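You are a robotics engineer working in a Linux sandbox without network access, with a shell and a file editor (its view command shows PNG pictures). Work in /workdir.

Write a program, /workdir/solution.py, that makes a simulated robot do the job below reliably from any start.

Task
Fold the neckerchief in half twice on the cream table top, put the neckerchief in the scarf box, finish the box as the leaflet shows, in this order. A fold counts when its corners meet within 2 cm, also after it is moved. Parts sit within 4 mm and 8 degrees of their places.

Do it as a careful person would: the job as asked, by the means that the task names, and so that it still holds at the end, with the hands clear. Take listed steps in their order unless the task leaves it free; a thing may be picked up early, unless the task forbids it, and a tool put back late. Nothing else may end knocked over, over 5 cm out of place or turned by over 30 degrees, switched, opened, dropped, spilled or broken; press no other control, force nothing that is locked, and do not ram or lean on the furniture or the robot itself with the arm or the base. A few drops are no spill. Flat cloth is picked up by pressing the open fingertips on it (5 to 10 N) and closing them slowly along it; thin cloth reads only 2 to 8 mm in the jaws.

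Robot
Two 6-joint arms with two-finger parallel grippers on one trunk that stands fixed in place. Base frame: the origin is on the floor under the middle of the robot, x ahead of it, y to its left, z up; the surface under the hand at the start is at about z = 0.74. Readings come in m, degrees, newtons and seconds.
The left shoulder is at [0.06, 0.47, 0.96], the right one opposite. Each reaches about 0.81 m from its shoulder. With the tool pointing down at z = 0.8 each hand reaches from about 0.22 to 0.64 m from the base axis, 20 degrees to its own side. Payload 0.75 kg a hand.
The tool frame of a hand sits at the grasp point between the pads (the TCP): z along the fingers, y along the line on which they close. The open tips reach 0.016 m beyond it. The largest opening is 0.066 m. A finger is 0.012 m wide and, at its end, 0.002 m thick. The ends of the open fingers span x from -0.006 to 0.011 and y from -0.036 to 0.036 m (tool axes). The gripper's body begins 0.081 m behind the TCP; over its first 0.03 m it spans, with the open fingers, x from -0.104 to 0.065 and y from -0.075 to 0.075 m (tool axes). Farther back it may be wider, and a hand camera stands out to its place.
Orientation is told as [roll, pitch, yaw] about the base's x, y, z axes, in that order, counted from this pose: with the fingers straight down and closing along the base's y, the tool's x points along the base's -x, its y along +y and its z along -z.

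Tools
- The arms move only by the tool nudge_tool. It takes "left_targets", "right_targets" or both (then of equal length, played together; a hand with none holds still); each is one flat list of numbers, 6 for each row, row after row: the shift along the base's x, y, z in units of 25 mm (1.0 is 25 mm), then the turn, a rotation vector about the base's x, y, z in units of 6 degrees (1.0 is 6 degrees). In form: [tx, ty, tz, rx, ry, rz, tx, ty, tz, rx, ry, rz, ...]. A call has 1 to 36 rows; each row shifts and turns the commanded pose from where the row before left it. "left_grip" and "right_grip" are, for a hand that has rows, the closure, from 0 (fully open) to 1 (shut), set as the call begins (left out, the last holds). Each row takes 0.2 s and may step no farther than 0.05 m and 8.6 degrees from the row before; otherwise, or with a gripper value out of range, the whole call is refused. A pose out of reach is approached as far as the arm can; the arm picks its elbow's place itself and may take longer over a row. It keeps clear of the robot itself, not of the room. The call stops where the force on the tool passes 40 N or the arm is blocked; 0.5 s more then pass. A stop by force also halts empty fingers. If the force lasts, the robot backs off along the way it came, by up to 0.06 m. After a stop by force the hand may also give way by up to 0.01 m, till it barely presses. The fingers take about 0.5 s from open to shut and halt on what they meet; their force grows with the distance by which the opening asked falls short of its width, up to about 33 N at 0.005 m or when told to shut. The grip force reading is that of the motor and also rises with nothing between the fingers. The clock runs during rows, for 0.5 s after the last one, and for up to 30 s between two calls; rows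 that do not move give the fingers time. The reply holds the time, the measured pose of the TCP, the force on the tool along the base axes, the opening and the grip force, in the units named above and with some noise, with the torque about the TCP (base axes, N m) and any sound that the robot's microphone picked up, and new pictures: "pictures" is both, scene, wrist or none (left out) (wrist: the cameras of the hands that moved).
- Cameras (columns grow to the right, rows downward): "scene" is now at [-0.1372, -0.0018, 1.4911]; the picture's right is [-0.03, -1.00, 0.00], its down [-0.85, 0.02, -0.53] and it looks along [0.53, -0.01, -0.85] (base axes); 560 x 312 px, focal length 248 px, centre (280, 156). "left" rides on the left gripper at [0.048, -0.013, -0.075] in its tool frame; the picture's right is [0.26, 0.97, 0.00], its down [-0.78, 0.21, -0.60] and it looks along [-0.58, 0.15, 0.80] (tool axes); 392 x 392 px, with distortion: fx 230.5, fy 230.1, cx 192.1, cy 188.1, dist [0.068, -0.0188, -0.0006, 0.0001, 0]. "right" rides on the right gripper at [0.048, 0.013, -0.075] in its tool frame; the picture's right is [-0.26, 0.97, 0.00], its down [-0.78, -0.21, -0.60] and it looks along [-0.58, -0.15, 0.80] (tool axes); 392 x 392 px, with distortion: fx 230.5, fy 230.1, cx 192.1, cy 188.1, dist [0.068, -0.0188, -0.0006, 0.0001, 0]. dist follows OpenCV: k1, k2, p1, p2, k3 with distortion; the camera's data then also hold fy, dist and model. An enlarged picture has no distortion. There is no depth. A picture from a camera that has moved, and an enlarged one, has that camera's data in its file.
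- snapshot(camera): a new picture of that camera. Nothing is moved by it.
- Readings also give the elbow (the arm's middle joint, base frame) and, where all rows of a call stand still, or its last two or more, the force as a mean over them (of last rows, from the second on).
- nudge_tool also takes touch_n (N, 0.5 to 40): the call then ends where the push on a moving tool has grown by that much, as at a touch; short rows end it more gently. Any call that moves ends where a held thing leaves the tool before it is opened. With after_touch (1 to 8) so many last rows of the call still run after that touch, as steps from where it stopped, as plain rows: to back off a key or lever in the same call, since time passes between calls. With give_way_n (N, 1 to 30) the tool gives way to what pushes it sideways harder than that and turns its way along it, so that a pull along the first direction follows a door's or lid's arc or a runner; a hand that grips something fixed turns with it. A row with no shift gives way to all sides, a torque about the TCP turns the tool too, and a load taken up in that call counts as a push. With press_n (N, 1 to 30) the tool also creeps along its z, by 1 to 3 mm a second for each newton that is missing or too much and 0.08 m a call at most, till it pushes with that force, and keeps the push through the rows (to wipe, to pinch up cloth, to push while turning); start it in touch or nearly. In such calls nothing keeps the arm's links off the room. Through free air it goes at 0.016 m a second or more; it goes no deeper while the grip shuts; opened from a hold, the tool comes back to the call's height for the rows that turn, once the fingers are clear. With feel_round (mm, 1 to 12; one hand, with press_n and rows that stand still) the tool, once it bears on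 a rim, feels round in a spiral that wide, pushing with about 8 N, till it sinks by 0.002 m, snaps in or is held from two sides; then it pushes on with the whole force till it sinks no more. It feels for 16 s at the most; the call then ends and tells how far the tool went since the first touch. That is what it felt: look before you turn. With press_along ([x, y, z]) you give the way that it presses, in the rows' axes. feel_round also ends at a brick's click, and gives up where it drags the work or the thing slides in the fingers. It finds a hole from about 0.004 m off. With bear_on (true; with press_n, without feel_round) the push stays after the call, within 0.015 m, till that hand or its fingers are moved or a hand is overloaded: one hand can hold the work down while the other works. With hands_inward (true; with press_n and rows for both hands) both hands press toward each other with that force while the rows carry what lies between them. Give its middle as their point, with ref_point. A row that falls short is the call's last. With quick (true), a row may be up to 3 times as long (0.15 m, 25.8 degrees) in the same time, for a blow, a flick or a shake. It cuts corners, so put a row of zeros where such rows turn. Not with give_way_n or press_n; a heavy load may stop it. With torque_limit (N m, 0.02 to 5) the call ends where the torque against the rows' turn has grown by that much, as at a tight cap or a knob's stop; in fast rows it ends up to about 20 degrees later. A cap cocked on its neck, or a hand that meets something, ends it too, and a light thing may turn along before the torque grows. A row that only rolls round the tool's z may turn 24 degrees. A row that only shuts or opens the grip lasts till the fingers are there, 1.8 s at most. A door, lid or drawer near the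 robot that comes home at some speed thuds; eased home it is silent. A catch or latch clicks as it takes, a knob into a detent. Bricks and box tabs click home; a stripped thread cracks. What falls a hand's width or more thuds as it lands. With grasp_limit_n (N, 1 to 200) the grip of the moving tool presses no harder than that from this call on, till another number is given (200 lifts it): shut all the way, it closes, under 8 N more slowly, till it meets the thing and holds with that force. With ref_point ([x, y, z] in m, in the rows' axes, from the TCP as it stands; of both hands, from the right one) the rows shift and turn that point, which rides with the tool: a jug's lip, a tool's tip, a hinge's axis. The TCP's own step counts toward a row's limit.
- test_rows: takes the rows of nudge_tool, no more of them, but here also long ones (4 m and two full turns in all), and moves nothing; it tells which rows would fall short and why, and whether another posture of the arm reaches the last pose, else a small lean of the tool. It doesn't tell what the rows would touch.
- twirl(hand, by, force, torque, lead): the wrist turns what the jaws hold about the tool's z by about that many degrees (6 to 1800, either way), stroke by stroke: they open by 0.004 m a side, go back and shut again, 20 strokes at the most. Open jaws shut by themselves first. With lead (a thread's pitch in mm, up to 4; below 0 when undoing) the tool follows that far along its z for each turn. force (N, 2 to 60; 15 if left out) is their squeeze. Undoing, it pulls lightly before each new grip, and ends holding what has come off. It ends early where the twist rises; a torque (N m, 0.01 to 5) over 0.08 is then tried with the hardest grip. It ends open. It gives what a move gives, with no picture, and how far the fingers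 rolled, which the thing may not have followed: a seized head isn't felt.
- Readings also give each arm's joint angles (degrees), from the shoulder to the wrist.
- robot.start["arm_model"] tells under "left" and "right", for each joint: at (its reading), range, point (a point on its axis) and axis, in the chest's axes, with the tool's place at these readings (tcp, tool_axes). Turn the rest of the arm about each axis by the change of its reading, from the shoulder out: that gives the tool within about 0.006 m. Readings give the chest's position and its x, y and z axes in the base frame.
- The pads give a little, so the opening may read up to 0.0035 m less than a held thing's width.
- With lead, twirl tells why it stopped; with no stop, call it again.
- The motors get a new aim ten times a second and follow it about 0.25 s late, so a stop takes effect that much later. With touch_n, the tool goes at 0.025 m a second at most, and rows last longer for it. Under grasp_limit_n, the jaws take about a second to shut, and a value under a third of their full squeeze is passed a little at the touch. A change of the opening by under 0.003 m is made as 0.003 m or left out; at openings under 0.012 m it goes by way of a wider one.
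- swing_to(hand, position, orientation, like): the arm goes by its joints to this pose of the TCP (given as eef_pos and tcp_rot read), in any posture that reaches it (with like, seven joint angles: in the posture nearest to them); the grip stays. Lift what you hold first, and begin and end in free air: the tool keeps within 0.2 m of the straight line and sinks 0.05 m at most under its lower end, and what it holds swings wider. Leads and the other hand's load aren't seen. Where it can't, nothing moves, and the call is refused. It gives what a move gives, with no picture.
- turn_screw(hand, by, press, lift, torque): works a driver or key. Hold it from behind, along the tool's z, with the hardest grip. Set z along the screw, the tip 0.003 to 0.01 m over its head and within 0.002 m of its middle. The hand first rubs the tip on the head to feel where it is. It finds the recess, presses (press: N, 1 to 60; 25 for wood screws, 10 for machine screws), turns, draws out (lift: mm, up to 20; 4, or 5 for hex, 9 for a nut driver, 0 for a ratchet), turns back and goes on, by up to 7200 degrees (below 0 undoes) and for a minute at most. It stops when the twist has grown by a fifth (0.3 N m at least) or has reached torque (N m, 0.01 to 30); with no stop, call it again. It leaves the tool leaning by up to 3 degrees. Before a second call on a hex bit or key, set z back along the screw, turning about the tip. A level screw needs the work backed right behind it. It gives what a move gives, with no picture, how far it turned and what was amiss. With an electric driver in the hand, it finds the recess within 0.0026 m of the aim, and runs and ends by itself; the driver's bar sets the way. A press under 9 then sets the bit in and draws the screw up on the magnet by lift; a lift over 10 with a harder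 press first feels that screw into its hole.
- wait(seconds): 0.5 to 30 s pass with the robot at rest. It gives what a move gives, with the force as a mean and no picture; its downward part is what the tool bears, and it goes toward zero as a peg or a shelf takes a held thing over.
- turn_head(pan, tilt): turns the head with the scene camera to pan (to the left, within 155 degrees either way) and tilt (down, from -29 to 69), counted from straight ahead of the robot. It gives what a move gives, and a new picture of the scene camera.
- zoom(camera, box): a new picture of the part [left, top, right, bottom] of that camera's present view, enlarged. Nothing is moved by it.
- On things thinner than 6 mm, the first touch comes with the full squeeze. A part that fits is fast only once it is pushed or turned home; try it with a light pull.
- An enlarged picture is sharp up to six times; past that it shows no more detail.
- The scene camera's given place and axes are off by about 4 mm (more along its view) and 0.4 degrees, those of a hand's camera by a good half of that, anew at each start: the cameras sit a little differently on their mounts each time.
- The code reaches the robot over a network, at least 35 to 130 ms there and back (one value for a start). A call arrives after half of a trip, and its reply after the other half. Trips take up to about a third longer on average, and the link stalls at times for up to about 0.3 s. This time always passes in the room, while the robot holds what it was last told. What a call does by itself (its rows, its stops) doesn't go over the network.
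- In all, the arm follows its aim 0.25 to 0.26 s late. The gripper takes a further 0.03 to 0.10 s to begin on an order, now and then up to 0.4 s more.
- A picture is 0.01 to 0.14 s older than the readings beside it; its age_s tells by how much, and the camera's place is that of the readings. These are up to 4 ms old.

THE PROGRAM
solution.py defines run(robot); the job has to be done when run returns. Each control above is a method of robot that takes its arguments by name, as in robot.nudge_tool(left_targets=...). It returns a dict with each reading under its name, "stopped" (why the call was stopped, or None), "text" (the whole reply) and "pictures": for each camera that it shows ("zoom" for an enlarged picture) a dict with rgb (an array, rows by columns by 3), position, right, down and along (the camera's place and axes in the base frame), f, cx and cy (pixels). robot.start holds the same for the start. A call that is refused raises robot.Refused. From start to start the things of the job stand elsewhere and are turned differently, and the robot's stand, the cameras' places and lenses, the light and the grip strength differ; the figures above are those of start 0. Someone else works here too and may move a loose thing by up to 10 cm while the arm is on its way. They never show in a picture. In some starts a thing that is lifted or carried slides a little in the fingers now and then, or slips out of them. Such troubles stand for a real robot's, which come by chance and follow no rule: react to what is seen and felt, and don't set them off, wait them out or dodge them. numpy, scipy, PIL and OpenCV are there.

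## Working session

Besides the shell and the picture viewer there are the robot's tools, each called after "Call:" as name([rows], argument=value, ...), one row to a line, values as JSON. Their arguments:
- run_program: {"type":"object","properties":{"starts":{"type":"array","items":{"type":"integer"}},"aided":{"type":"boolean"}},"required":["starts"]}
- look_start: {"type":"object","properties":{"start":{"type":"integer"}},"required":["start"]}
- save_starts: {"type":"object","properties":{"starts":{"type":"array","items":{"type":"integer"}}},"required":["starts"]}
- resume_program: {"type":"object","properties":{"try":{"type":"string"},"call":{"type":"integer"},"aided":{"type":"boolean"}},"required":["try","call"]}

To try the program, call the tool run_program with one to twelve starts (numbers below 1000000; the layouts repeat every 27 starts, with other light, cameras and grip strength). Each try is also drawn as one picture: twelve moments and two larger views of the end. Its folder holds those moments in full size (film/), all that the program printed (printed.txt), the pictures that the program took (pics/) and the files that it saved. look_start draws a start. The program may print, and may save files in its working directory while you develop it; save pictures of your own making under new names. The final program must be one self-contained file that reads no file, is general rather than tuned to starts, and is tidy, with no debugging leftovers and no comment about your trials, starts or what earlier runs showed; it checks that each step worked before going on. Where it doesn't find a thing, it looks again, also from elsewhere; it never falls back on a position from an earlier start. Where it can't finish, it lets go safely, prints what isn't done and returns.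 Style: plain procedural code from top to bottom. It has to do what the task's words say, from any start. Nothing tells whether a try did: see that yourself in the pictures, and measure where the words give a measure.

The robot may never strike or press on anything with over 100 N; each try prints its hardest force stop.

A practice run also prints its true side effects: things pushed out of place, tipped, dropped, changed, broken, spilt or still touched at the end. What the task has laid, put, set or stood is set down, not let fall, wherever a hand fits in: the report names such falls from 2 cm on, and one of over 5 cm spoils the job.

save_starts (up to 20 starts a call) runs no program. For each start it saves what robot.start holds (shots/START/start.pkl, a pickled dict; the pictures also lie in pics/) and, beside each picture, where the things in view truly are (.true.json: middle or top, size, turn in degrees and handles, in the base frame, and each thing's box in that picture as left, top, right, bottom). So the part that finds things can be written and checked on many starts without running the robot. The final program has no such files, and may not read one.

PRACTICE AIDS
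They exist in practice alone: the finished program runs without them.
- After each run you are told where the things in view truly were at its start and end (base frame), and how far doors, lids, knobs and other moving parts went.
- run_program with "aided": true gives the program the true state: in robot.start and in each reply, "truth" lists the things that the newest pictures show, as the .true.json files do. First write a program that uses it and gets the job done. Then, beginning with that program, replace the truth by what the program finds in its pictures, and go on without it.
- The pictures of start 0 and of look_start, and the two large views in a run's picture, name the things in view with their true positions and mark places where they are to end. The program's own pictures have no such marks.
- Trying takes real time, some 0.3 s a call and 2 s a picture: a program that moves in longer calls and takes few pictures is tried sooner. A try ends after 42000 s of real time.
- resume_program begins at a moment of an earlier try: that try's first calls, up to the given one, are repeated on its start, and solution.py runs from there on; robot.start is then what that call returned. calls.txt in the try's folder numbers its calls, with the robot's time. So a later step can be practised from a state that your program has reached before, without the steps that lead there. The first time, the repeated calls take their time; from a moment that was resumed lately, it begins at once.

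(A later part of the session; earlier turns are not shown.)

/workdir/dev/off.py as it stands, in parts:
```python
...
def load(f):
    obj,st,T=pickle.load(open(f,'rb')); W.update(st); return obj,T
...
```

```bash
cd /workdir && python3 tmp/us.py 122; cat tmp/ch4.py; cat tmp/ch2.py; cat dev/off.py; cat dev/build.py
```

```text
122_start40 n1/3 
   273 #164 FROM_HEAP rC w21 ~ lC w21 PC ~ lC w23 t300 <r K+1 D+1 x0> L n4/49 
   399 #227 FIRST_FOLD w21/21 laidA[9/20] n2/21 S[9/20/398] ONCE[16,5,16,0] 
   444 #256 FROM_HEAP rC w21 ~ lb w21 PC ~ lC !!short w23 t300 <r K+1 D+1 x0> L n3/45 
   574 #319 BY_EDGE w23/21 t298 n4/49 
   633 #348 FIRST_FOLD w21/19 laidA[12/23] n2/20 S[13/24/397] ONCE[5,-1,11,0] ONCE[3,4,3,0] LOW[0,12,3] LOW[9,8,2] 
   706 #385 FROM_HEAP lC w21 ~ rb w19 PC ~ rC w23 t300 <l K+1 D+1 x0> L n3/48 TUCKED 
   830 #448 FROM_HEAP lC w21 ~ rC w23 PC ~ rC w27 ~ rC w21 PC ~ rC w23 t319 <l K+1 D+1 x0> L n2/24 
   1046 #547 FROM_HEAP rC w21 ~ lC w21 PC ~ lC w21 t300 <r K+1 D+1 x0> L n4/43 TUCKED 
   1180 #612 FROM_HEAP rC w21 ~ lb w21 PC ~ lC w21 t301 <r K+1 D+1 x0> L n3/45 TUCKED 
   1310 #675 FROM_HEAP lC w21 ~ rC w21 PC ~ rC w23 t299 <l K+1 D+1 x0> L n4/49
122_start47 n1/1 
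   273 #155 FROM_HEAP rC w132 n1/2 
   304 #175 FROM_HEAP rC w24 ~ lb w0 ~ lb w33 PC ~ lC w20 t269 t258 <r K-1 D+1 x0> L n2/25 
   472 #256 FROM_HEAP lC w22 ~ rC w22 PC ~ lC w22 t293 <r K+1 D+1 x0> L n4/45 
   592 #315 BY_EDGE w24/22 t296 L n4/49 
   642 #345 FIRST_FOLD w22/22 laidA[12/23] n2/21 S[12/24/397] ONCE[4,2,7,0] ONCE[7,-4,10,0] LOW[16,11,2] 
   706 #383 FROM_HEAP rC cl0.95 w119 n2/21 S[12/18/394] ONCE[1,0,7,0] ONCE[6,-4,9,0] LOW[12,10,2] 
   747 #407 FROM_HEAP lC w22 ~ rC w22 PC ~ lC w22 t299 <r K+1 D+1 x0> L n3/48 
   861 #467 FIRST_FOLD w20/22 laidA[12/20] n2/21 S[13/20/396] ONCE[2,4,11,0] ONCE[10,-2,14,0] LOW[13,14,2] 
   925 #498 FROM_HEAP rC w22 ~ lC w22 PC ~ lC w22 t298 <r K+1 D+1 x0> L n4/49 TUCKED 
   1042 #560 FROM_HEAP lC w22 ~ rC w18 PC ~ lC w24 t335 <r K+1 D+1 x0> L n4/49 TUCKED 
   1168 #631 FROM_HEAP lC w22 ~ rb w22 PC ~ rC w22 t335 <l K+1 D+1 x1> L n3/48 TUCKED 
   1298 #694 FROM_HEAP lC w22 ~ rb w22 PC ~ rC w26 ~ rb w22 PC ~ rC w22 t325 <l K+1 D+1 x1> L n3/48 TUCKED
122_start49 n1/0 
   162 #93 FROM_HEAP rC w20 ~ lb w20 PC ~ lC w24 t335 <r K+1 D+1 x0> L n2/38 TUCKED 
   330 #167 FROM_HEAP rC w24 ~ lC w22 PC ~ rC w29 ~ rb w29 PC ~ rC w41 ~ rb w20 PC ~ rC w22 t298 <l K+1 D+1 x0> L n4/49 TUCKED 
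   649 #304 FROM_HEAP rC w22 ~ lC w22 PC ~ rC w44 ~ rb w19 PC ~ rC w22 t296 t300 <l K-1 D+1 x0> L n3/24 
   900 #416 FROM_HEAP rC w20 ~ lb w95 ~ lC w24 PC ~ lC w22 t336 <r K+1 D+1 x0> L n4/49 
   1112 #507 FIRST_FOLD w22/20 laidA[13/40] n2/20 S[12/40/394] ONCE[13,6,10,0] ONCE[6,-1,11,0] LOW[13,10,2] 
   1245 #546 FROM_HEAP rC cl1.33 w20 ~ lC w24 PC ~ rC w24 t299 <l K+1 D+1 x0> L n4/37 TUCKED
122_start54 n0/0 
   231 #137 FROM_HEAP rb w31 ~ lC w20 PC ~ rC w20 t300 <l K+1 D+1 x0> L n3/46 TUCKED 
   354 #197 FROM_HEAP rC w20 ~ lC w24 PC ~ lC w24 t299 <r K+1 D+1 x0> L n2/40 TUCKED 
   479 #258 FROM_HEAP lC w20 ~ rC w20 PC ~ rC w27 ~ rb w20 PC ~ rC w20 t297 <l K+1 D+1 x0> L n2/44 TUCKED TUCKED 
   689 #357 FROM_HEAP lC w20 ~ rb w20 PC ~ rC !!short w20 t286 <l K+1 D+1 x0> L n3/36 
   814 #417 BY_EDGE w20/24 t299 n3/42 TUCKED 
   871 #449 FROM_HEAP lC w20 ~ rC w20 PC ~ rC w24 t297 <l K+1 D+1 x0> L n1/15 
   998 #510 FROM_HEAP rC w20 ~ lb w20 PC ~ lC !!short w20 t298 <r K+1 D+1 x0> L n4/48 
   1121 #571 FIRST_FOLD w20/20 laidA[14/21] n2/21 S[15/20/394] ONCE[10,2,12,0] ONCE[12,-2,14,0] LOW[8,10,2] LOW[11,20,-4] 
   1197 #606 FROM_HEAP lC w24 ~ rb w20 PC ~ rC w24 t301 <l K+1 D+1 x0> L n3/41 
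   1313 #666 BY_EDGE w24/24 t302 n4/46
122_start55 n0/0 
   132 #87 FROM_HEAP rb w23 ~ lb w27 PC ~ rC w23 PC ~ lC w23 t299 <r K+1 D+1 x0> L n2/24 
   299 #166 FROM_HEAP lC w17 ~ rb w21 PC ~ rC w21 t319 t295 <l K-1 D+1 x0> L n3/44 TUCKED 
   441 #250 FROM_HEAP lC w23 ~ rb w23 PC ~ rC !!short w23 t300 <l K+1 D+1 x0> L n4/49 
   570 #318 FIRST_FOLD w23/23 laidA[14/15] n2/21 S[15/15/399] ONCE[8,-2,14,0] ONCE[3,4,5,0] LOW[10,14,1] 
   638 #358 FROM_HEAP rC w23 ~ lC w23 PC ~ lC w23 t299 <r K+1 D+1 x0> L n1/42 TUCKED 
   754 #418 FROM_HEAP lC w21 ~ rb w23 PC ~ rC w23 t294 <l K+1 D+1 x0> L n1/37 TUCKED 
   880 #477 FROM_HEAP rC w23 ~ lb w23 PC ~ lC w19 t312 <r K+1 D+1 x0> L n2/37 TUCKED 
   1007 #540 FROM_HEAP rC w23 ~ lC w21 PC ~ lC w23 t299 <r K+1 D+1 x0> L n4/47 TUCKED 
   1132 #602 FROM_HEAP lC w23 ~ rC w23 PC ~ rC w23 t299 <l K+1 D+1 x0> L n4/48 
   1260 #662 FIRST_FOLD w23/23 laidA[14/38] n2/21 S[14/37/389] ONCE[8,2,3,0] ONCE[4,-4,3,0] LOW[7,15,2] LOW[31,8,-2] 
   1328 #699 FROM_HEAP lC w23 ~ rC w21 PC ~ rC w23 t300 <l K+1 D+1 x0> L n3/47 TUCKED
122_start57 n0/0 
   224 #140 FROM_HEAP rb w22 ~ lb w22 PC ~ rC w22 PC ~ ~ ~ lC w22 PC ~ lC !!short ~ lb w19 PC ~ lC w22 t332 t340 <r K-1 D+1 x0> L n3/22 
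   534 #282 FROM_HEAP lC w22 ~ rb w22 PC ~ rC w22 t297 <l K+1 D+1 x0> L n4/49 
   658 #345 FIRST_FOLD w19/22 laidA[11/16] n2/21 S[10/15/398] ONCE[1,-3,8,0] ONCE[7,3,9,0] LOW[5,14,-6] LOW[8,11,1] 
   733 #389 FROM_HEAP lC w22 ~ rC w22 PC ~ ~ ~ lC w22 PC ~ lC !!short w29 ~ lC w19 PC ~ lC !!short w24 t300 <r K+1 D+1 x0> L n4/49 
   999 #522 FIRST_FOLD w22/22 laidA[19/22] n2/21 S[18/21/397] ONCE[11,-1,12,0] ONCE[7,0,12,0] LOW[14,13,-2] 
   1063 #555 FROM_HEAP rC w24 ~ lb w34 PC ~ ~ ~ lb w19 PC ~ lC !!short w22 t300 <r K+1 D+1 x0> L n3/43 TUCKED 
   1256 #650 FROM_HEAP rC w19 ~ lb w19 PC ~ lC w22 t330 t337 <r K-1 D+1 x0> L n2/25
122_start59 n0/0 
   202 #116 FROM_HEAP rb w18 ~ lb w22 PC ~ rC w22 PC ~ ~ ~ lb w22 PC ~ lC w22 t331 t337 <r K-1 D+1 x0> L n3/49 
   468 #234 FIRST_FOLD w22/18 laidA[16/20] n2/21 S[14/21/401] ONCE[6,-2,14,0] ONCE[6,1,7,0] LOW[5,6,0] LOW[1,14,2] 
   541 #271 SECOND_FOLD s2[2,0] p22 p29 laidB[20] n1/8 S[3/4/20] TWICE[13,0,5,18] LOW[2,16,3] 
   647 #340 FROM_HEAP lC w22 ~ rC w22 PC ~ rC w32 ~ rb w22 PC ~ rC w22 t299 <l K+1 D+1 x0> L n4/49 
   852 #437 FIRST_FOLD w22/22 laidA[10/13] n2/21 S[10/13/396] ONCE[9,0,13,0] ONCE[3,-3,9,0] LOW[2,16,0] LOW[8,14,-4] 
   926 #474 SECOND_FOLD s5[0,4] p22 p94 laidB[14] n1/8 S[2/4/16] TWICE[0,2,3,12] LOW[6,26,-1] 
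   1031 #536 FROM_HEAP lC w22 ~ rC w22 PC ~ rC w22 t302 <l K+1 D+1 x0> L n4/49 TUCKED 
   1152 #598 FROM_HEAP rC w22 ~ lb w47 PC ~ lC w22 t332 <r K+1 D+1 x1> L n4/47 TUCKED 
   1289 #677 FROM_HEAP rC w22 ~ lb w22 PC ~ ~ ~ lb !!slip w0 ~ lC w22 PC ~ rC w22 t337 <l K+1 D+1 x0> L n4/49 TUCKED
122_start61 n0/0 
   233 #131 FROM_HEAP rb w22 ~ lb w22 PC ~ rC w18 PC ~ ~ ~ lb w22 PC ~ lC w36 ~ lC w20 PC ~ lC w22 t331 t339 <r K-1 D+1 x0> L n2/22 
   570 #283 FROM_HEAP lC w22 ~ rC w20 PC ~ rC w22 t342 <l K+1 D+1 x0> L n3/45 
   699 #347 BY_EDGE w24/20 t313 n4/49 
   756 #376 FIRST_FOLD w22/20 laidA[13/15] n2/21 S[12/15/392] ONCE[9,-3,10,0] ONCE[5,0,9,0] LOW[6,12,3] LOW[1,10,1] 
   828 #411 SECOND_FOLD s7[2,6] p22 p32 laidB[12] n1/9 S[6/6/12] TWICE[4,-3,-2,0] LOW[-2,10,5] 
   933 #484 GOOD 
   933 #484 FROM_HEAP lC w20 ~ rb w20 PC ~ rC w22 t301 <l K+1 D+1 x0> L n3/41 
   1052 #545 BY_EDGE w22/22 t314 n3/44 
   1108 #574 FIRST_FOLD w20/22 laidA[10/11] n2/21 S[9/11/393] ONCE[4,1,3,0] ONCE[9,-3,7,0] LOW[5,15,3] LOW[7,8,1] 
   1182 #616 SECOND_FOLD s9[0,9] p22 p18 p18 laidB[16] n1/9 S[5/12/18] TWICE[4,2,-5,3] LOW[8,0,5] 
   1280 #680 FROM_HEAP lC w22 ~ rb w22 PC ~ rC w22 t300 <l K+1 D+1 x0> L n4/46 TUCKED
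122_start63 n0/0 
   244 #141 FROM_HEAP rb w20 ~ lC w20 PC ~ rC !!short w20 t300 <l K+1 D+1 x0> L n3/48 
   369 #203 FIRST_FOLD w20/20 laidA[14/17] n2/21 S[14/17/404] ONCE[10,0,14,0] ONCE[7,5,8,0] LOW[12,20,-4] 
   437 #243 FROM_HEAP rC w24 ~ lC w20 PC ~ lC w24 t300 <r K+1 D+1 x0> L n3/48 
   556 #312 FIRST_FOLD w20/20 laidA[11/13] n2/21 S[10/11/394] ONCE[5,0,10,0] ONCE[9,-1,11,0] LOW[2,12,1] LOW[4,8,3] 
   628 #349 SECOND_FOLD s3[1,2] p20 p48 laidB[20] n1/9 S[5/9/20] TWICE[5,0,1,-5] LOW[2,8,2] 
   736 #424 GOOD 
   736 #424 FROM_HEAP lC w20 ~ rb w20 PC ~ rC w20 t301 <l K+1 D+1 x0> L n4/49 
   855 #486 FIRST_FOLD w20/24 laidA[15/20] n2/21 S[15/20/402] ONCE[9,-2,12,0] ONCE[7,0,5,0] LOW[10,10,1] 
   917 #519 FROM_HEAP rC w20 ~ lC w20 PC ~ lC w20 t299 <r K+1 D+1 x0> L n3/48 
   1036 #581 FIRST_FOLD w24/20 laidA[13/15] n2/21 S[13/16/398] ONCE[6,-1,14,0] ONCE[11,-2,12,0] LOW[2,16,1] LOW[10,8,2] 
   1107 #618 FROM_HEAP lC w20 ~ rb w20 PC ~ ~ ~ rb w27 PC ~ rC w20 t301 <l K+1 D+1 x0> L n4/48 
   1303 #707 FIRST_FOLD w24/20 laidA[13/19] n2/21 S[14/20/399] ONCE[9,-1,8,0] ONCE[11,3,16,0] LOW[6,10,4] LOW[5,12,2]
122_start65 n1/2 
   204 #123 FROM_HEAP rC w22 ~ lb w21 PC ~ lC w22 t300 <r K+1 D+1 x0> L n3/41 
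   330 #185 BY_EDGE w22/24 t301 n4/49 
   387 #213 FIRST_FOLD w22/22 laidA[11/15] n2/21 S[10/14/397] ONCE[7,4,9,0] ONCE[0,-3,2,0] LOW[8,12,-2] 
   446 #244 FROM_HEAP rC cl1.22 w22 ~ lC w22 PC ~ rC w27 ~ rb w22 PC ~ rC w25 !!short ~ rb w21 PC ~ rC !!short w22 t300 <l K+1 D+1 x0> L n2/38 TUCKED 
   728 #371 FROM_HEAP rC w22 ~ lb w21 PC ~ lC w22 t300 <r K+1 D+1 x0> L n2/42 TUCKED 
   861 #433 FROM_HEAP lC w22 ~ rb w21 PC ~ rC !!short w21 t298 <l K+1 D+1 x0> L n3/40 TUCKED TUCKED 
   988 #494 FROM_HEAP rC w22 ~ lC w22 PC ~ lC w22 t335 <r K+1 D+1 x0> L n4/44 TUCKED 
   1117 #557 FROM_HEAP rC w22 ~ lC w22 PC ~ lC !!short w22 t277 <r K+1 D+1 x0> L n3/44 
   1246 #616 BY_EDGE w22/22 t300 n4/49 
   1304 #644 FIRST_FOLD w22/22 laidA[9/37] n2/21 S[10/37/394] ONCE[-4,-2,-3,0] ONCE[9,8,12,1] 
   1350 #671 FROM_HEAP lC w32 ~ ~ rC w21 PC ~ ~ ~ lb w22 PC ~ lC w21 t299 <r K+1 D+1 x0> L n3/48 TUCKED
122_start66 n0/0 
   233 #140 FROM_HEAP rC w19 ~ lb w103 ~ lC w22 PC ~ lC !!short w22 t300 <r K+1 D+1 x0> L n4/49 
   399 #223 FIRST_FOLD w19/24 laidA[8/14] n2/21 S[8/13/396] ONCE[3,-2,9,0] ONCE[3,-4,9,0] LOW[0,8,-2] LOW[1,6,3] 
   480 #274 SECOND_FOLD s3[3,0] p36 p31 laidB[27] n1/9 S[4/12/25] TWICE[6,0,5,18] LOW[0,26,6] 
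   577 #341 FROM_HEAP lC w24 ~ rb w22 PC ~ rC w19 t311 <l K+1 D+1 x0> L n2/28 
   697 #404 BY_EDGE w22/22 t300 n4/49 
   753 #435 FIRST_FOLD w19/22 laidA[5/6] n2/21 S[5/6/393] ONCE[-4,-5,-1,0] ONCE[-2,2,1,0] LOW[1,12,-1] LOW[-1,2,6] 
   823 #472 SECOND_FOLD s4[1,2] p22 p137 laidB[15] n1/9 S[1/3/15] TWICE[4,-1,-3,5] LOW[0,11,5] 
   928 #547 GOOD 
   928 #547 FROM_HEAP lC w19 ~ rb w24 PC ~ rC w22 t297 <l K+1 D+1 x0> L n3/36 TUCKED 
   1050 #610 FROM_HEAP lC w19 ~ rb w24 PC ~ rC w31 ~ rb w22 PC ~ ~ ~ rb w26 PC ~ rC w24 t321 t315 <l K-1 D+1 x0> L n3/41
122_start68 n1/2 
   276 #158 FROM_HEAP rC w21 ~ lC w21 PC ~ lC w21 t301 <r K+1 D+1 x0> L n3/48 TUCKED 
   399 #219 FROM_HEAP lC w21 ~ rC w23 PC ~ rC w32 ~ rb w42 PC ~ rC ~ rb w17 PC ~ rC w21 t300 <l K+1 D+1 x0> L n3/46 TUCKED 
   671 #339 FROM_HEAP rC w23 ~ lC w21 PC ~ lC !!short w21 t298 <r K+1 D+1 x0> L n2/47 TUCKED 
   799 #400 FROM_HEAP lC w23 ~ rb w0 !!short ~ rb w25 PC ~ ~ rC w21 t301 <l K+1 D+1 x0> L n3/42 TUCKED 
   987 #484 FROM_HEAP lC w21 ~ rC w21 PC ~ rC w21 t300 <l K+1 D+1 x0> L n4/49 TUCKED 
   1114 #545 FROM_HEAP lC w21 ~ rb w107 ~ rb w21 PC ~ rC !!short w21 t285 <l K+1 D+1 x0> L n4/48 TUCKED 
   1289 #624 FROM_HEAP lC w21 ~ rb w23 PC ~ rC !!short w23 t284 <l K+1 D+1 x0> L n3/38 TUCKED
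import sys,pickle,numpy as np
def face(c): return int(np.sign(np.cross(c[2]-c[0],c[3]-c[1])[2]))
def kind(s,k):
    e=s['e'][k]; z=s['c'][k,2]*1000-740
    return 'U' if z>8.5 else '?' if e is None else 't' if np.linalg.norm(e)>.012 else '.'
G={}; L={}
for run in sys.argv[1:]:
  for S in pickle.load(open('/workdir/tmp/corners_%s.pkl'%run,'rb')):
    lays=0; out=[]
    for s in S:
        if s['step'].startswith('spread'):
            lays+=1
            if s['open']>.8:
                o=np.argsort(-s['c'][:,0]); k=[k for k in o[:2] if k%2]; 
                if len(k)!=1: continue
                k=k[0]; j=[k for k in o[:2] if k%2==0][0]; y=(k+2)%4
                out.append('%s%d%s%s%s%s/%s'%('E'*(s['step']=='spread_by_edge'),k,'+-'[face(s['c'])<0],'h'*bool(s['H'][k]),kind(s,k),kind(s,j),kind(s,y)))
                G.setdefault((s['step'],bool(s['H'][k]),min(lays,2)),[]).append(kind(s,k)); L.setdefault(min(lays,7),[]).append(kind(s,k)+kind(s,j))
            else: out.append('x')
        elif 'fold' in s['step']: out.append('F'+s['step'][0])
    if run in('119','122'): print(S[0]['r'],' '.join(out))
for k in sorted(G): v=G[k]; print(k,len(v),{c:round(v.count(c)/len(v),2) for c in '.Ut?'})
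for k in sorted(L): v=L[k]; print(k,len(v),{c:round(float(np.mean([x[0]==c for x in v])),2) for c in '.Ut?'},'both %.2f'%(v.count('..')/len(v)))
import sys,os; os.environ['OMP_NUM_THREADS']=os.environ['OPENBLAS_NUM_THREADS']='1'; sys.path.insert(0,'/workdir/dev')
from off import *
import off; cv2.setNumThreads(1)
def cs(l): return np.array([float(x) for x in l.split('[')[1].split(']')[0].split()]).reshape(4,3)
def one(d):
    r=d.split('/')[-1].replace('_start','_'); H=['']*4; n=0; out=[]; step='start'
    for l in open(d+'/log.txt'):
        p=l.split()
        if len(p)<4: continue
        if p[2] in('STATE','TRAILED') and p[3]!='MEET':
            last=cs(l)
            if p[2]=='STATE':
                e=[None]*4
                if float(p[-1])>.8:
                    v,T=load(near(r,p[1][1:],'state')); m=last.mean(0)[:2]; plan=cloth_plan(v,m-.27,m+.27)
                    for k in range(4):
                        c=last[k,:2]; a,b=unit(last[(k+1)%4,:2]-c),unit(last[k-1,:2]-c); uv=patch((.006,.11),(.006,.11)); uv=uv[uv.sum(1)>.085]; best=(None,.35)
                        for du,dv in ((0,0),(.01,.01),(.02,.02),(.015,0),(0,.015),(.03,0),(0,.03),(.03,.015),(.015,.03)):
                            f=fit_print(plan,np.array([c-du*a-dv*b,a,b]),uv,(.005,.002))
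                            if f[1]<best[1]: best=f
                            if best[1]<.22: break
                        if best[0] is not None: e[k]=(c-best[0][0])@np.linalg.inv(best[0][1:])
                out.append(dict(r=r,call=int(p[1][1:]),step=step,H=H,c=last,open=float(p[-1]),e=e)); H=['']*4; n=0
        if p[2]=='STEP': step=p[3]
        if p[2]=='HOLD':
            xy=np.array([float(x) for x in l.split('[')[1].split(']')[0].split()]); e=np.linalg.norm(last[:,:2]-xy,axis=1); n+=1
            if e.min()<.06: H[e.argmin()]+=str(n)
    return out
if __name__=='__main__':
    from multiprocessing import Pool
    for run in sys.argv[1:]:
        D=sorted(glob.glob('/workdir/runs/%s_start*'%run),key=lambda d:int(d.split('start')[1]))
        pickle.dump(Pool(2).map(one,D,1),open('/workdir/tmp/corners_%s.pkl'%run,'wb'))
"""offline helper: from off import *"""
import glob,pickle,json,sys
for _p in sorted(glob.glob('/workdir/dev/p[1-7]*.py')): exec(compile(open(_p).read(),_p,'exec'))
np.set_printoptions(precision=3,suppress=True,linewidth=200)
def note(*a): print(*a)
def mark(*a): pass
def dump(*a): pass
def meet(*a): pass
def loadpic(base):
    p=json.load(open(base+'.json')); p['rgb']=cv2.imread(base+'.png')[...,::-1].copy()
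    for k in('position','right','down','along'): p[k]=np.array(p[k])
    return p
def start(s):
    d=pickle.load(open(f'/workdir/shots/{s}/start.pkl','rb'))
    W.update(reply=d,table=.74,scene={'mount':np.eye(4)}); load_arms(d)
    v=view_of(d['pictures']['scene'],'scene'); learn_tint(v); W['overview']=v
    T={t['name']:t for t in json.load(open(f'/workdir/shots/{s}/pics/000_scene.true.json'))['things'] if 'centre' in t}
    return v,T
def load(f):
    obj,st,T=pickle.load(open(f,'rb')); W.update(st); return obj,T
def montage(path,ims,cols,sc=1):
    ims=[cv2.resize(np.ascontiguousarray(i),None,fx=sc,fy=sc,interpolation=cv2.INTER_AREA if sc<1 else cv2.INTER_CUBIC) if sc!=1 else i for i in ims]
    ims=[np.dstack([i]*3) if i.ndim==2 else i for i in ims]
    H=max(i.shape[0] for i in ims); Wd=max(i.shape[1] for i in ims)
    ims=[cv2.copyMakeBorder(np.ascontiguousarray(i),0,H-i.shape[0]+2,0,Wd-i.shape[1]+2,0) for i in ims]
    while len(ims)%cols: ims.append(ims[0]*0)
    cv2.imwrite(path,np.vstack([np.hstack(ims[i:i+cols]) for i in range(0,len(ims),cols)])[...,::-1])
def draw_corners(v,plan,corners,T=None,sc=1.0):
    lo=plan['low']; hi=lo+np.array(plan['ink'].shape)*plan['cell']; c=.0015/sc
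    im=plan_of(v,lo,hi,.002,c)[0][::-1,::-1].copy()
    def px(p): q=(np.asarray(p)[:2]-lo)/c; return (int(im.shape[1]-1-q[1]),int(im.shape[0]-1-q[0]))
    for sh,m in corners:
        for k in (1,2): cv2.line(im,px(sh[0]),px(sh[0]+.07*sh[k]),(0,255,0) if m<.5 else (0,160,255),1)
        cv2.putText(im,'%.2f'%m,px(sh[0]),0,.45,(0,0,0),1)
    if T and 'neckerchief' in T:
        for p in T['neckerchief']['own_corners']: cv2.circle(im,px(p),3,(0,255,255),1)
    return im
def draw_nodes(v,plan,sheets,T=None,sc=1.0):
    im=draw_corners(v,plan,[],T,sc); lo=plan['low']; c=.0015/sc
    def px(p): q=(np.asarray(p)[:2]-lo)/c; return (int(im.shape[1]-1-q[1]),int(im.shape[0]-1-q[0]))
    for n,sh in sheets.items():
        p=on_sheet(sh,NODES[list(n)])
        for k in (1,2): cv2.line(im,px(p-.012*sh[k]),px(p+.012*sh[k]),(0,255,0),1)
    return im
def margins(grips,path,show=True):
    worst={}
    for h in HANDS:
        poses=[bar_poses(grips,*p)[h] for p in path]; q=solve_arm(h,poses[0],None,-30); out=[]
        for A,B in zip(poses,poses[1:]):
            Q=[]
            for t in np.linspace(0,1,7)[1:]:
                q=None if q is None else solve_arm(h,between(A,B,t),q,-60)
                if q is not None: Q.append(np.degrees(q))
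            if q is None: out.append((-99,'X')); continue
            Q=np.array(Q); c=clearance(gripper_points(B,0),np.array([PLATE]))
            m=[Q[:,2].min()-20,Q[:,4].min()-8,126-Q[:,4].max(),175-abs(Q[:,5]).max(),175-abs(Q[:,3]).max(),c*1000,70-Q[:,1].max()]
            out.append((round(min(m)),'espRfPh'[int(np.argmin(m))]))
        if show: print(h,' '.join('%d%s'%o for o in out))
        worst[h]=min(out)
    return worst
def run_dir(r): return '/workdir/runs/%s_start%s'%tuple(r.split('_'))
def zoom_at(d,call):
    """the zoom picture taken at (or last before) this call; W must be loaded"""
    z=[int(l.split()[0]) for l in open(d+'/calls.txt') if l.split()[-1]=='zoom']; P=sorted(glob.glob(d+'/pics/*_zoom.png'),key=lambda f:int(f.split('/')[-1].split('_')[0]))
    k=max(i for i,c in enumerate(z) if c<=call)
    return view_of(loadpic(P[k][:-4]),'scene')
def near(r,call,kind):
    F=[f for f in glob.glob(run_dir(r)+'/[0-9]*_%s.pkl'%kind) if int(f.split('/')[-1].split('_')[0])<=int(call)]
    return max(F,key=lambda f:int(f.split('/')[-1].split('_')[0]))
"""build.py main_file [mark.pkl] : concatenates dev/p*.py + main into solution.py"""
import sys,glob,zlib,base64,pickle
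parts=sorted(glob.glob('/workdir/dev/p[1-7]*.py'))+['/workdir/dev/p8_dev.py']
src=''.join(open(p).read() for p in parts)
st={}
for f in sys.argv[2:]:
    b=open(f,'rb').read(); s,n=pickle.loads(b); print(f.split('/')[-2],'resume at call',n)
    s={k:v for k,v in s.items() if k!='overview'}; s['reply']={k:v for k,v in s['reply'].items() if k!='pictures'}
    st[tuple(s['reply']['left_joint angles'])+(s['reply']['time_s'],)]=base64.b64encode(zlib.compress(pickle.dumps((s,n)))).decode()
src+="STATE = %r\n"%st+open("/workdir/dev/x_util.py").read()+open(sys.argv[1]).read()
compile(src,'solution.py','exec')
open('/workdir/solution.py','w').write(src)
```

```bash
cd /workdir && cat > tmp/ul.py <<'E'
import sys,pickle,numpy as np
for run in sys.argv[1:]:
  for S in pickle.load(open('/workdir/tmp/corners_%s.pkl'%run,'rb')):
    for s in S:
        if s['step'].startswith('spread') and s['open']>.9 and s['call']<260:
            o=np.argsort(-s['c'][:,0])[:2]
            if (s['c'][o,2]>.7485).any():
                print(s['r'],s['call'],s['open'],[(k,s['c'][k,:2].round(3).tolist(),round(s['c'][k,2]*1000-740),None if s['e'][k] is None else (s['e'][k]*1000).round().tolist()) for k in o])
E
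ls tmp/corners_*; python3 tmp/ul.py 117 118 119 122; cat dev/m_t.py; cat dev/mock.py; cat dev/x_util.py; cat tmp/us.py
```

```text
tmp/corners_117.pkl
tmp/corners_118.pkl
tmp/corners_119.pkl
tmp/corners_122.pkl
117_3 259 0.97 [(np.int64(1), [0.629, 0.186], 1, [4.0, 7.0]), (np.int64(2), [0.627, -0.2], 11, [10.0, 4.0])]
118_38 223 0.95 [(np.int64(3), [0.627, -0.162], 2, [7.0, 1.0]), (np.int64(0), [0.62, 0.213], 17, [5.0, 6.0])]
118_53 246 0.97 [(np.int64(2), [0.632, -0.192], 1, [7.0, -2.0]), (np.int64(3), [0.619, 0.186], 14, [5.0, 3.0])]
119_45 239 0.97 [(np.int64(1), [0.627, 0.18], 1, [-1.0, 5.0]), (np.int64(2), [0.624, -0.207], 15, [3.0, 7.0])]
def run(robot):
    begin(robot)
    import glob
    v=pickle.load(open('/workdir/runs/118_start52/388_state.pkl','rb'))[0] if os.path.exists('/workdir/runs/118_start52/388_state.pkl') else pickle.load(open([f for f in glob.glob('/workdir/runs/118_start52/38*_state.pkl')][0],'rb'))[0]
    globals()['look_at']=lambda *a,**k:v
    W['left'].setdefault('tint',W['scene']['tint']); W['right'].setdefault('tint',W['scene']['tint'])
    eh=edge_heights
    def e2(*a): eh(*a); return 0,0
    globals()['edge_heights']=e2
    globals()['close_look']=lambda hand,plan,xy,*a:xy
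    le=lower_edge
    def l2(*a): le(*a); return .005
    globals()['lower_edge']=l2
    step,*a=next_step([],0); note(step.__name__); step(*a); put_down()
    for name in GIFTS:
        globals()['survey']=lambda:0; W['cloth']=np.zeros((0,2))
        pull_out(name); press_down(name); park(*HANDS)
    held=np.linalg.inv(tool_pose(above(pocket_place('lip balm'),.017),0))@flat_frame(pocket_place('lip balm'))
    swing({'right':tool_pose(above(pocket_place('lip balm'),.09),0)})
    note(push_home('right',held,pocket_place('lip balm'),POCKET_TOP,POCKET_FLOOR))
"""dry run: python3 dev/mock.py mark.pkl  (runs solution.py on an ideal kinematic robot; pictures are stale)"""
import sys,os,pickle,glob; import numpy as np
os.makedirs('/workdir/tmp/mock',exist_ok=True); f=os.path.abspath(sys.argv[1]); os.chdir('/workdir/tmp/mock')
G={}; exec(compile(open('/workdir/solution.py').read(),'solution.py','exec'),G); W=G['W']
s,n=pickle.load(open(f,'rb')); R=G['Rotation']
def pic(v):
    T=v['given']; return dict(rgb=v['rgb'],position=T[:3,3],right=T[:3,0],down=T[:3,1],along=T[:3,2],f=v['f'][0],cx=v['centre'][0],cy=v['centre'][1])
P=pic(s['overview'])
class Mock:
    class Refused(Exception): pass
    def __init__(m): m.start=dict(s['reply'],pictures={}); m.r=m.start
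    def out(m,**p): m.r=dict(m.r,stopped=None,text='',truth=None,pictures=p); return m.r
    def snapshot(m,camera): return m.out(**{camera:P})
    def zoom(m,camera,box): return m.out(zoom=P)
    def wait(m,seconds): return m.out()
    def turn_head(m,**k): return m.out(scene=P)
    def swing_to(m,hand,position,orientation,like):
        r=m.r=dict(m.r); r[hand+'_joint angles']=list(like); r[hand+'_eef_pos']=np.array(position); r[hand+'_tcp_rot']=np.array(orientation); return m.out()
    def nudge_tool(m,**k):
        r=m.r=dict(m.r)
        for h in G['HANDS']:
            if h+'_targets' not in k: continue
            rows=np.reshape(k[h+'_targets'],(-1,6)); lim=3 if k.get('quick') else 1
            assert len(rows)<=36 and np.linalg.norm(rows[:,:3],axis=1).max()<=2*lim and np.linalg.norm(rows[:,3:],axis=1).max()<=1.433*lim,('refused',np.abs(rows).max(0))
            q=G['read_joints'](h,r); T=G['chain'](h,q)[0]; T[:3,3]=T[:3,3]; d=np.array(r[h+'_eef_pos'])-T[:3,3]; qs=[q]
            for row in rows:
                T=G['frame'](T[:3,3]+row[:3]*.025,G['turn'](np.radians(6*row[3:]))@T[:3,:3])
                for j in (0,):
                    q2=G['solve_arm'](h,W[h]['base']@T,q,-5)
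                if q2 is None: print('MOCK short row',h,T[:3,3]); break
                q=q2; qs.append(q)
            jump=np.degrees(np.abs(np.diff(qs,axis=0))).max(0) if len(qs)>1 else 0
            if np.max(jump)>25 or len(sys.argv)>2 and np.max(jump)>1: print('MOCK',G['CALLS'][0],h,'rows',len(rows),'q',np.degrees(q).round(),'step',np.round(jump))
            T=G['chain'](h,q)[0]; a=list(r[h+'_joint angles'])
            for i,j in enumerate(G['JOINTS']): a[j]=float(np.degrees(q[i]))
            r[h+'_joint angles']=a; r[h+'_eef_pos']=T[:3,3]+d*0; r[h+'_tcp_rot']=R.from_matrix(T[:3,:3]@G['FINGERS_DOWN']).as_euler('xyz',degrees=True)
            if h+'_grip' in k: r[h+'_grip_width']=max(.066*(1-k[h+'_grip']),.0032)
        return m.out(**({'left':P,'right':P} if k.get('pictures') else {}))
G['MOCK']=True; G['OPT']['steps']=1; G['run'](Mock()); L=open('log.txt').read()
print(L[L.index('EXC'):][-600:] if 'EXC' in L else 'ok')
def zone(V, c=(.42, 0), b=.25): V.append(look_at([above(c, 0)], b))
def brief(tag,h,t0):
    r=W['reply']
    note(tag,'dt %.1f'%(r['time_s']-t0),'z %.4f'%tips(h)[2],'tilt %.1f %.1f'%tuple(np.degrees(pose(h)[2,[1,0]])),'fz',r[h+'_ft_force'][2],'w',r[h+'_grip_width'],'F',r[h+'_gripper_force'])
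def crop(v): return {'rgb':cv2.resize(v['rgb'][10:290,56:336],(312,312))}
def guarded(f):
    def run(robot):
        V=[]; begin(robot)
        try: f(V)
        except Exception as e:
            import traceback; note('EXC',' | '.join(l.strip() for l in traceback.format_exc().split('\n') if '~' not in l and '^' not in l)[-420:])
        dump('x',V)
    return run
import sys,glob,re
for d in sorted(glob.glob('/workdir/runs/%s_start*'%sys.argv[1]),key=lambda d:int(d.split('start')[1])):
    if len(sys.argv)>2 and d.split('start')[1] not in sys.argv[2:]: continue
    out=[]
    for l in open(d+'/log.txt'):
        p=l.split()
        if len(p)<3: continue
        k=p[2]
        if k=='STEP': out.append('\n   %s %s %s'%(p[0],p[1],p[3].replace('spread_','').upper()))
        elif k=='NODES': out.append('n%s/%s'%(p[3],p[4]))
        elif k=='HOLD': out.append(p[3][0]+('C' if p[4]=='corner' else 'b'))
        elif k=='lifted': out.append('w'+'/'.join('%d'%round(float(x)*1e4) for x in re.findall(r'[\d.]+',' '.join(p[3:]))))
        elif k=='TRAILED' and p[3]!='MEET': out.append('~')
        elif k=='MARK' and p[3]=='PC': out.append('PC')
        elif k=='taut': out.append('t%d'%float(re.findall(r'[\d.]+',l)[-1]))
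        elif k=='SENSE': out.append('<%s K%+d D%+d x%s>'%(p[3][0],float(p[4]),float(p[5]),p[6]))
        elif k=='scooped': out.append('sc%.0f'%(float(p[3])*1e4))
        elif k=='IN': out.append('IN'+str([round(float(x)) for x in l.split('[')[1].split(']')[0].split()]).replace(' ','')+'%.0f'%float(p[-1]))
        elif k=='edge': out.append('len%.2f'%float(p[4]))
        elif k in('TROUBLE','EXC') and 'not folded' not in l: out.append('!'+' '.join(p[3:])[:90])
        elif k=='!!': out.append('!!'+('slip' if 'left the tool' in l else 'force' if 'force' in l else 'short' if 'short' in l else ' '.join(p[3:])[:40]))
        elif k=='close' and p[3]=='look' and float(p[-1])>=.85: out.append('cl%s'%p[-1])
        elif k in('laidA','laidB','BOXED','END') and p[3]=='MEET':
            n=re.findall(r'\((\d+),',l); out.append('%s[%s]'%(k,'/'.join(n) if k=='laidA' else p[-1]))
        elif k=='STATE' and p[3]=='MEET':
            n=re.findall(r'\((\d+),',l)
            if int(n[1])<50: out.append('S[%s/%s]'%('/'.join(n),p[-1]))
        elif k in('ONCE','TWICE','LOW'): out.append(k+str([round(float(x)) for x in re.findall(r'-?[\d.]+(?:e[+-]\d+)?|inf',l.split('[')[1].split(']')[0].replace('inf','999'))]).replace(' ',''))
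        elif k=='LAID' and p[3]!='MEET': out.append('L')
        elif k=='CORNER' and float(re.findall(r'-?[\d.]+',l.split('[')[1])[0])>.5: out.append('c%s/%s'%(p[-2][1:],p[-1]))
        elif k=='TUCKED': out.append('TUCKED')
        elif k=='pinched' and 'SECOND' in ''.join(out).split('\n')[-1]: out.append('p%.0f'%(float(re.findall(r'[\d.]+',l)[-1])*1e4))
        elif k=='HEMS': out.append('H'+'/'.join(x if x=='none' else '%.0f'%float(x) for x in p[3:]))
        elif k=='step': out.append('s%.0f'%float(p[3])+str([round(float(x)) for x in l.split('[')[1].split(']')[0].split()]).replace(' ',''))
        elif k=='DONE' and p[3]!='calibrate': out.append('DONE:'+p[3])
    print(d.split('/')[-1],' '.join(out))
```

```bash
cd /workdir && cat > tmp/ul2.py <<'E'
import sys,pickle,numpy as np
R=[]
for run in sys.argv[1:]:
  for S in pickle.load(open('/workdir/tmp/corners_%s.pkl'%run,'rb')):
    for s,t in zip(S,S[1:]):
        if t['step']=='first_fold' and .4<t['open']<.6:
            o=np.argsort(-s['c'][:,0])[:2]
            for k in o:
                d=sorted(np.linalg.norm(t['c']-t['c'][k],axis=1))[1]
                R.append((round(t['c'][k,2]*1000-740),round(s['c'][k,2]*1000-740),'%s:%d'%(s['r'],s['call']),int(k),'RL'[int(s['c'][k,1]>0)],None if s['e'][k] is None else (s['e'][k]*1000).round().astype(int).tolist(),round(d*1000),s['open']))
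R.sort(key=lambda r:r[:2])
print(len(R))
for r in R:
    if r[0]>=6: print(*r)
print([ (r[0],r[1]) for r in R if r[0]<6])
E
python3 tmp/ul2.py 119 122
```

```text
84
6 1 119_33:393 0 L [3, 0] 19 0.97
6 1 119_37:634 0 L [-2, 1] 10 0.94
6 1 119_45:239 1 L [-1, 5] 17 0.97
6 1 119_48:456 0 L [-4, 1] 9 0.97
6 1 122_63:312 0 L [7, 1] 10 0.95
6 1 122_63:581 3 R [0, 6] 13 0.95
6 2 122_47:345 0 L [0, 6] 12 0.96
6 2 122_55:318 0 R [-2, 0] 15 0.97
6 3 119_31:208 2 L [12, 3] 17 0.97
6 3 119_34:247 1 L [8, -3] 12 0.97
6 4 122_47:467 0 L [3, 2] 13 0.95
6 5 122_49:507 2 L [0, 8] 12 0.96
6 5 122_63:203 3 L [4, 0] 17 0.96
7 2 119_37:634 3 R [-1, -2] 16 0.94
7 3 119_35:585 2 R [16, 3] 13 0.95
8 5 119_33:275 2 R [1, 0] 16 0.92
8 5 119_50:226 3 R [6, 1] 18 0.96
8 6 119_29:527 2 R [5, -1] 16 0.97
8 6 119_37:230 1 R [4, 2] 16 0.93
9 1 119_37:230 0 L [2, 0] 10 0.93
9 4 122_65:213 3 R [6, 1] 14 0.98
9 6 122_40:227 3 R [-2, -1] 20 0.95
10 1 122_54:571 2 L [0, 3] 15 0.93
10 3 122_63:707 2 R [-1, 12] 14 0.94
10 7 119_48:301 2 R [7, -7] 18 0.97
10 14 122_61:574 0 L None 9 0.95
11 9 119_34:458 3 R [13, 14] 36 0.98
11 10 119_34:614 3 L [22, 12] 35 0.96
11 10 122_54:571 1 R [7, 3] 20 0.93
12 11 119_35:265 3 L [13, 14] 36 0.97
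12 11 119_35:585 1 L [-1, 0] 14 0.95
13 1 122_63:581 0 L [4, 2] 16 0.95
13 11 122_65:644 1 L [16, 17] 37 0.96
13 12 119_33:683 3 R [4, 2] 37 0.96
14 11 122_40:348 1 L [5, 15] 24 0.98
14 11 122_57:522 1 L [7, 5] 21 0.98
14 12 119_48:456 3 R [12, 2] 28 0.97
15 12 119_48:301 3 L [5, 9] 32 0.97
16 3 122_65:644 0 R [7, 4] 10 0.96
17 9 122_57:522 2 R [5, -3] 18 0.98
17 16 122_47:467 3 R [8, -1] 20 0.95
18 15 119_45:239 2 R [3, 7] 39 0.97
19 16 122_47:345 1 R [2, 5] 24 0.96
22 22 122_49:507 3 R [23, 16] 40 0.96
30 7 122_55:662 2 L [8, -1] 37 0.96
[(1, 1), (1, 1), (1, 1), (1, 1), (1, 1), (1, 1), (2, 1), (2, 1), (2, 1), (2, 1), (2, 1), (2, 2), (3, 1), (3, 1), (3, 1), (3, 1), (3, 1), (3, 1), (3, 1), (3, 1), (3, 1), (3, 1), (3, 1), (3, 2), (3, 2), (4, 1), (4, 1), (4, 1), (4, 2), (4, 2), (4, 2), (5, 1), (5, 1), (5, 1), (5, 3), (5, 4), (5, 4), (5, 5), (5, 7)]
```

```bash
cd /workdir && grep -n "def lift\|def blocks_but\|def gripper_points\|def clearance\|def free_lane\|def unload\|def clear_the_table" -A14 dev/p4_gifts.py dev/p5_lid.py dev/p3_see.py | cut -d- -f3- | cut -c1-170 | head -130; python3 - <<'E'
import glob,re,numpy as np
R=[]
for f in glob.glob('/workdir/runs/122_start*/log.txt'):
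    lean=None
    for l in open(f):
        p=l.split()
        if len(p)<3: continue
        if p[2]=='HOLD':
            xy=[float(x) for x in l.split('[')[1].split(']')[0].split()]; q=l.split(']')[1].split(); lean=float(q[1]); h=p[3]
        if p[2]=='pressed' and lean is not None:
            v=[float(x) for x in re.findall(r'-?[\d.]+',l.split('array')[1])]
            R.append((lean,v[2],int(f.split('start')[1][:2]),h=='left')); lean=None
R=np.array(R)
for L in np.unique(R[:,0]):
    z=R[R[:,0]==L,1]; print(L,len(z),z.mean().round(1),z.std().round(1))
print([(int(s),[R[(R[:,2]==s)&(R[:,3]==h)&(R[:,0]==0),1].mean().round(1) for h in (0,1)]) for s in np.unique(R[:,2])])
E
```

```text
dev/p4_gifts.py:23:def blocks_but(*skipped):
    """All that stands in the way, but for the named things."""
    blocks = [[PLATE]] + [carton_blocks(name) for name in SHAPES if name not in skipped]
    blocks += [[[*xy, 0, 0.017, 0.017, 0.035]] for name, xy in W["gifts"].items() if name not in skipped]
    blocks += [[[*xy, 0, 0.01, 0.01, W["cloth high"]]] for xy in W["cloth"] if "cloth" not in skipped]
    return np.vstack(blocks)


dev/p4_gifts.py:31:def clearance(points, blocks):
    """The least distance from the points to the blocks; below zero inside one."""
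    d = np.asarray(points)[:, None] - np.c_[blocks[:, :2], W["table"] + blocks[:, 5]]
    c, s = heading(blocks[:, 2])
    out = np.stack([abs(d[..., 0] * c + d[..., 1] * s) - blocks[:, 3],
                    abs(d[..., 1] * c - d[..., 0] * s) - blocks[:, 4], d[..., 2]], -1)
    return float((np.linalg.norm(np.maximum(out, 0), axis=-1) + np.minimum(out.max(-1), 0)).min())


dev/p4_gifts.py:40:def gripper_points(T, width):
    fingers = [[x, side * (width / 2 + 0.002 + 0.3 * back), TIP - back] for back in (0, 0.012, 0.025, 0.045, 0.07)
               for side in (-1, 1) for x in (-0.006 - 0.1 * back, 0.008 + 0.1 * back)]
    body = [[x, y, -0.081] for x, y in ((0.02, -0.075), (0.02, 0.075), (-0.02, -0.075), (-0.02, 0.075),
                                        (0.06, -0.02), (0.06, 0.02), (0.03, 0.0))]
    return apply(T, fingers + body + [[-0.104, -0.03, -0.105], [-0.104, 0.03, -0.105]])


def touch_down(hand, force=3.0, **options):
    return still([hand], 4, press_n=force, press_along=[0, 0, -1], **options)


dev/p4_gifts.py:52:def lift(hands, by, **options):
    return glide({hand: [shifted(pose(hand), UP * by)] for hand in hands}, step=0.015, **options)


def back_off(hand, by):
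    """Draws the fingers back along their own line."""
    glide({hand: [shifted(pose(hand), -by * pose(hand)[:3, 2])]}, step=0.015)


def sink(hand, goal, stalls):
    """Lowers the hand in short steps straight over its goal, till it is there or has stalled so many times in a row.

    Steps that never go back up keep the joints' friction, and with it the hand's place, steady.
    """
    lags = []

dev/p4_gifts.py:95:def unload():
    """Sets down, straight under the hands, a gift or the lid that they still hold."""
    for hand in HANDS:
        if opening(hand) > 0.015 and W["reply"][hand + "_gripper_force"] > 5:
            sink(hand, shifted(pose(hand), UP * (W["table"] + 0.008 - tips(hand)[2])), 3)
            release(hand)


def over_all(hand, goal, **options):
    """Takes the empty hand to a pose by a way that passes over everything on the table."""
    for T in (pose(hand), goal):
        short = W["table"] + 0.11 - apply(T, [0, 0, TIP])[2]
        high = shifted(T, UP * short)
        if short > 0.01 and reaches(hand, high):
            swing({hand: high}, step=0.035)

dev/p4_gifts.py:341:def clear_the_table():
    """Moves the gifts that stand where the cloth is to be spread to one side."""
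    stays = []
    for attempt in range(14):
        survey()
        inside = [name for name, xy in W["gifts"].items() if in_cloth_zone(xy) and stays.count(name) < 2]
        if not inside:
            return
        name = min(inside, key=lambda name: (stays.count(name), W["gifts"][name][0]))
        gift = locate_gift(name)
        hands = [] if gift is None else sorted(HANDS, key=lambda hand: any_grip(hand, gift)[1] + 1.5 * (hand == "left"))
        if not any(move_gift(hand, gift, lambda xy: np.inf if in_cloth_zone(xy, 0.03) else
                             3 * dist(xy, gift["place"][:2]) + 20 * max(dist(xy, shoulder(hand)[:2]) - 0.53, 0)) for hand in hands):
            stays.append(name)

-30.0 1 2.2 0.0
-24.0 1 0.3 0.0
-18.0 3 2.6 1.6
-12.0 2 1.4 1.0
-8.0 1 3.1 0.0
-6.0 5 0.7 1.6
0.0 211 1.3 1.2
6.0 23 2.2 1.3
8.0 1 1.9 0.0
12.0 8 2.5 1.1
18.0 5 3.3 1.2
24.0 4 4.8 1.6
[(40, [np.float64(1.4), np.float64(0.5)]), (47, [np.float64(1.3), np.float64(0.5)]), (49, [np.float64(1.5), np.float64(-0.9)]), (54, [np.float64(2.5), np.float64(1.0)]), (55, [np.float64(2.2), np.float64(0.4)]), (57, [np.float64(2.0), np.float64(-1.0)]), (59, [np.float64(2.7), np.float64(0.6)]), (61, [np.float64(1.8), np.float64(1.7)]), (63, [np.float64(2.6), np.float64(0.8)]), (65, [np.float64(1.9), np.float64(-0.7)]), (66, [np.float64(2.9), np.float64(0.3)]), (68, [np.float64(3.0), np.float64(1.0)])]
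```

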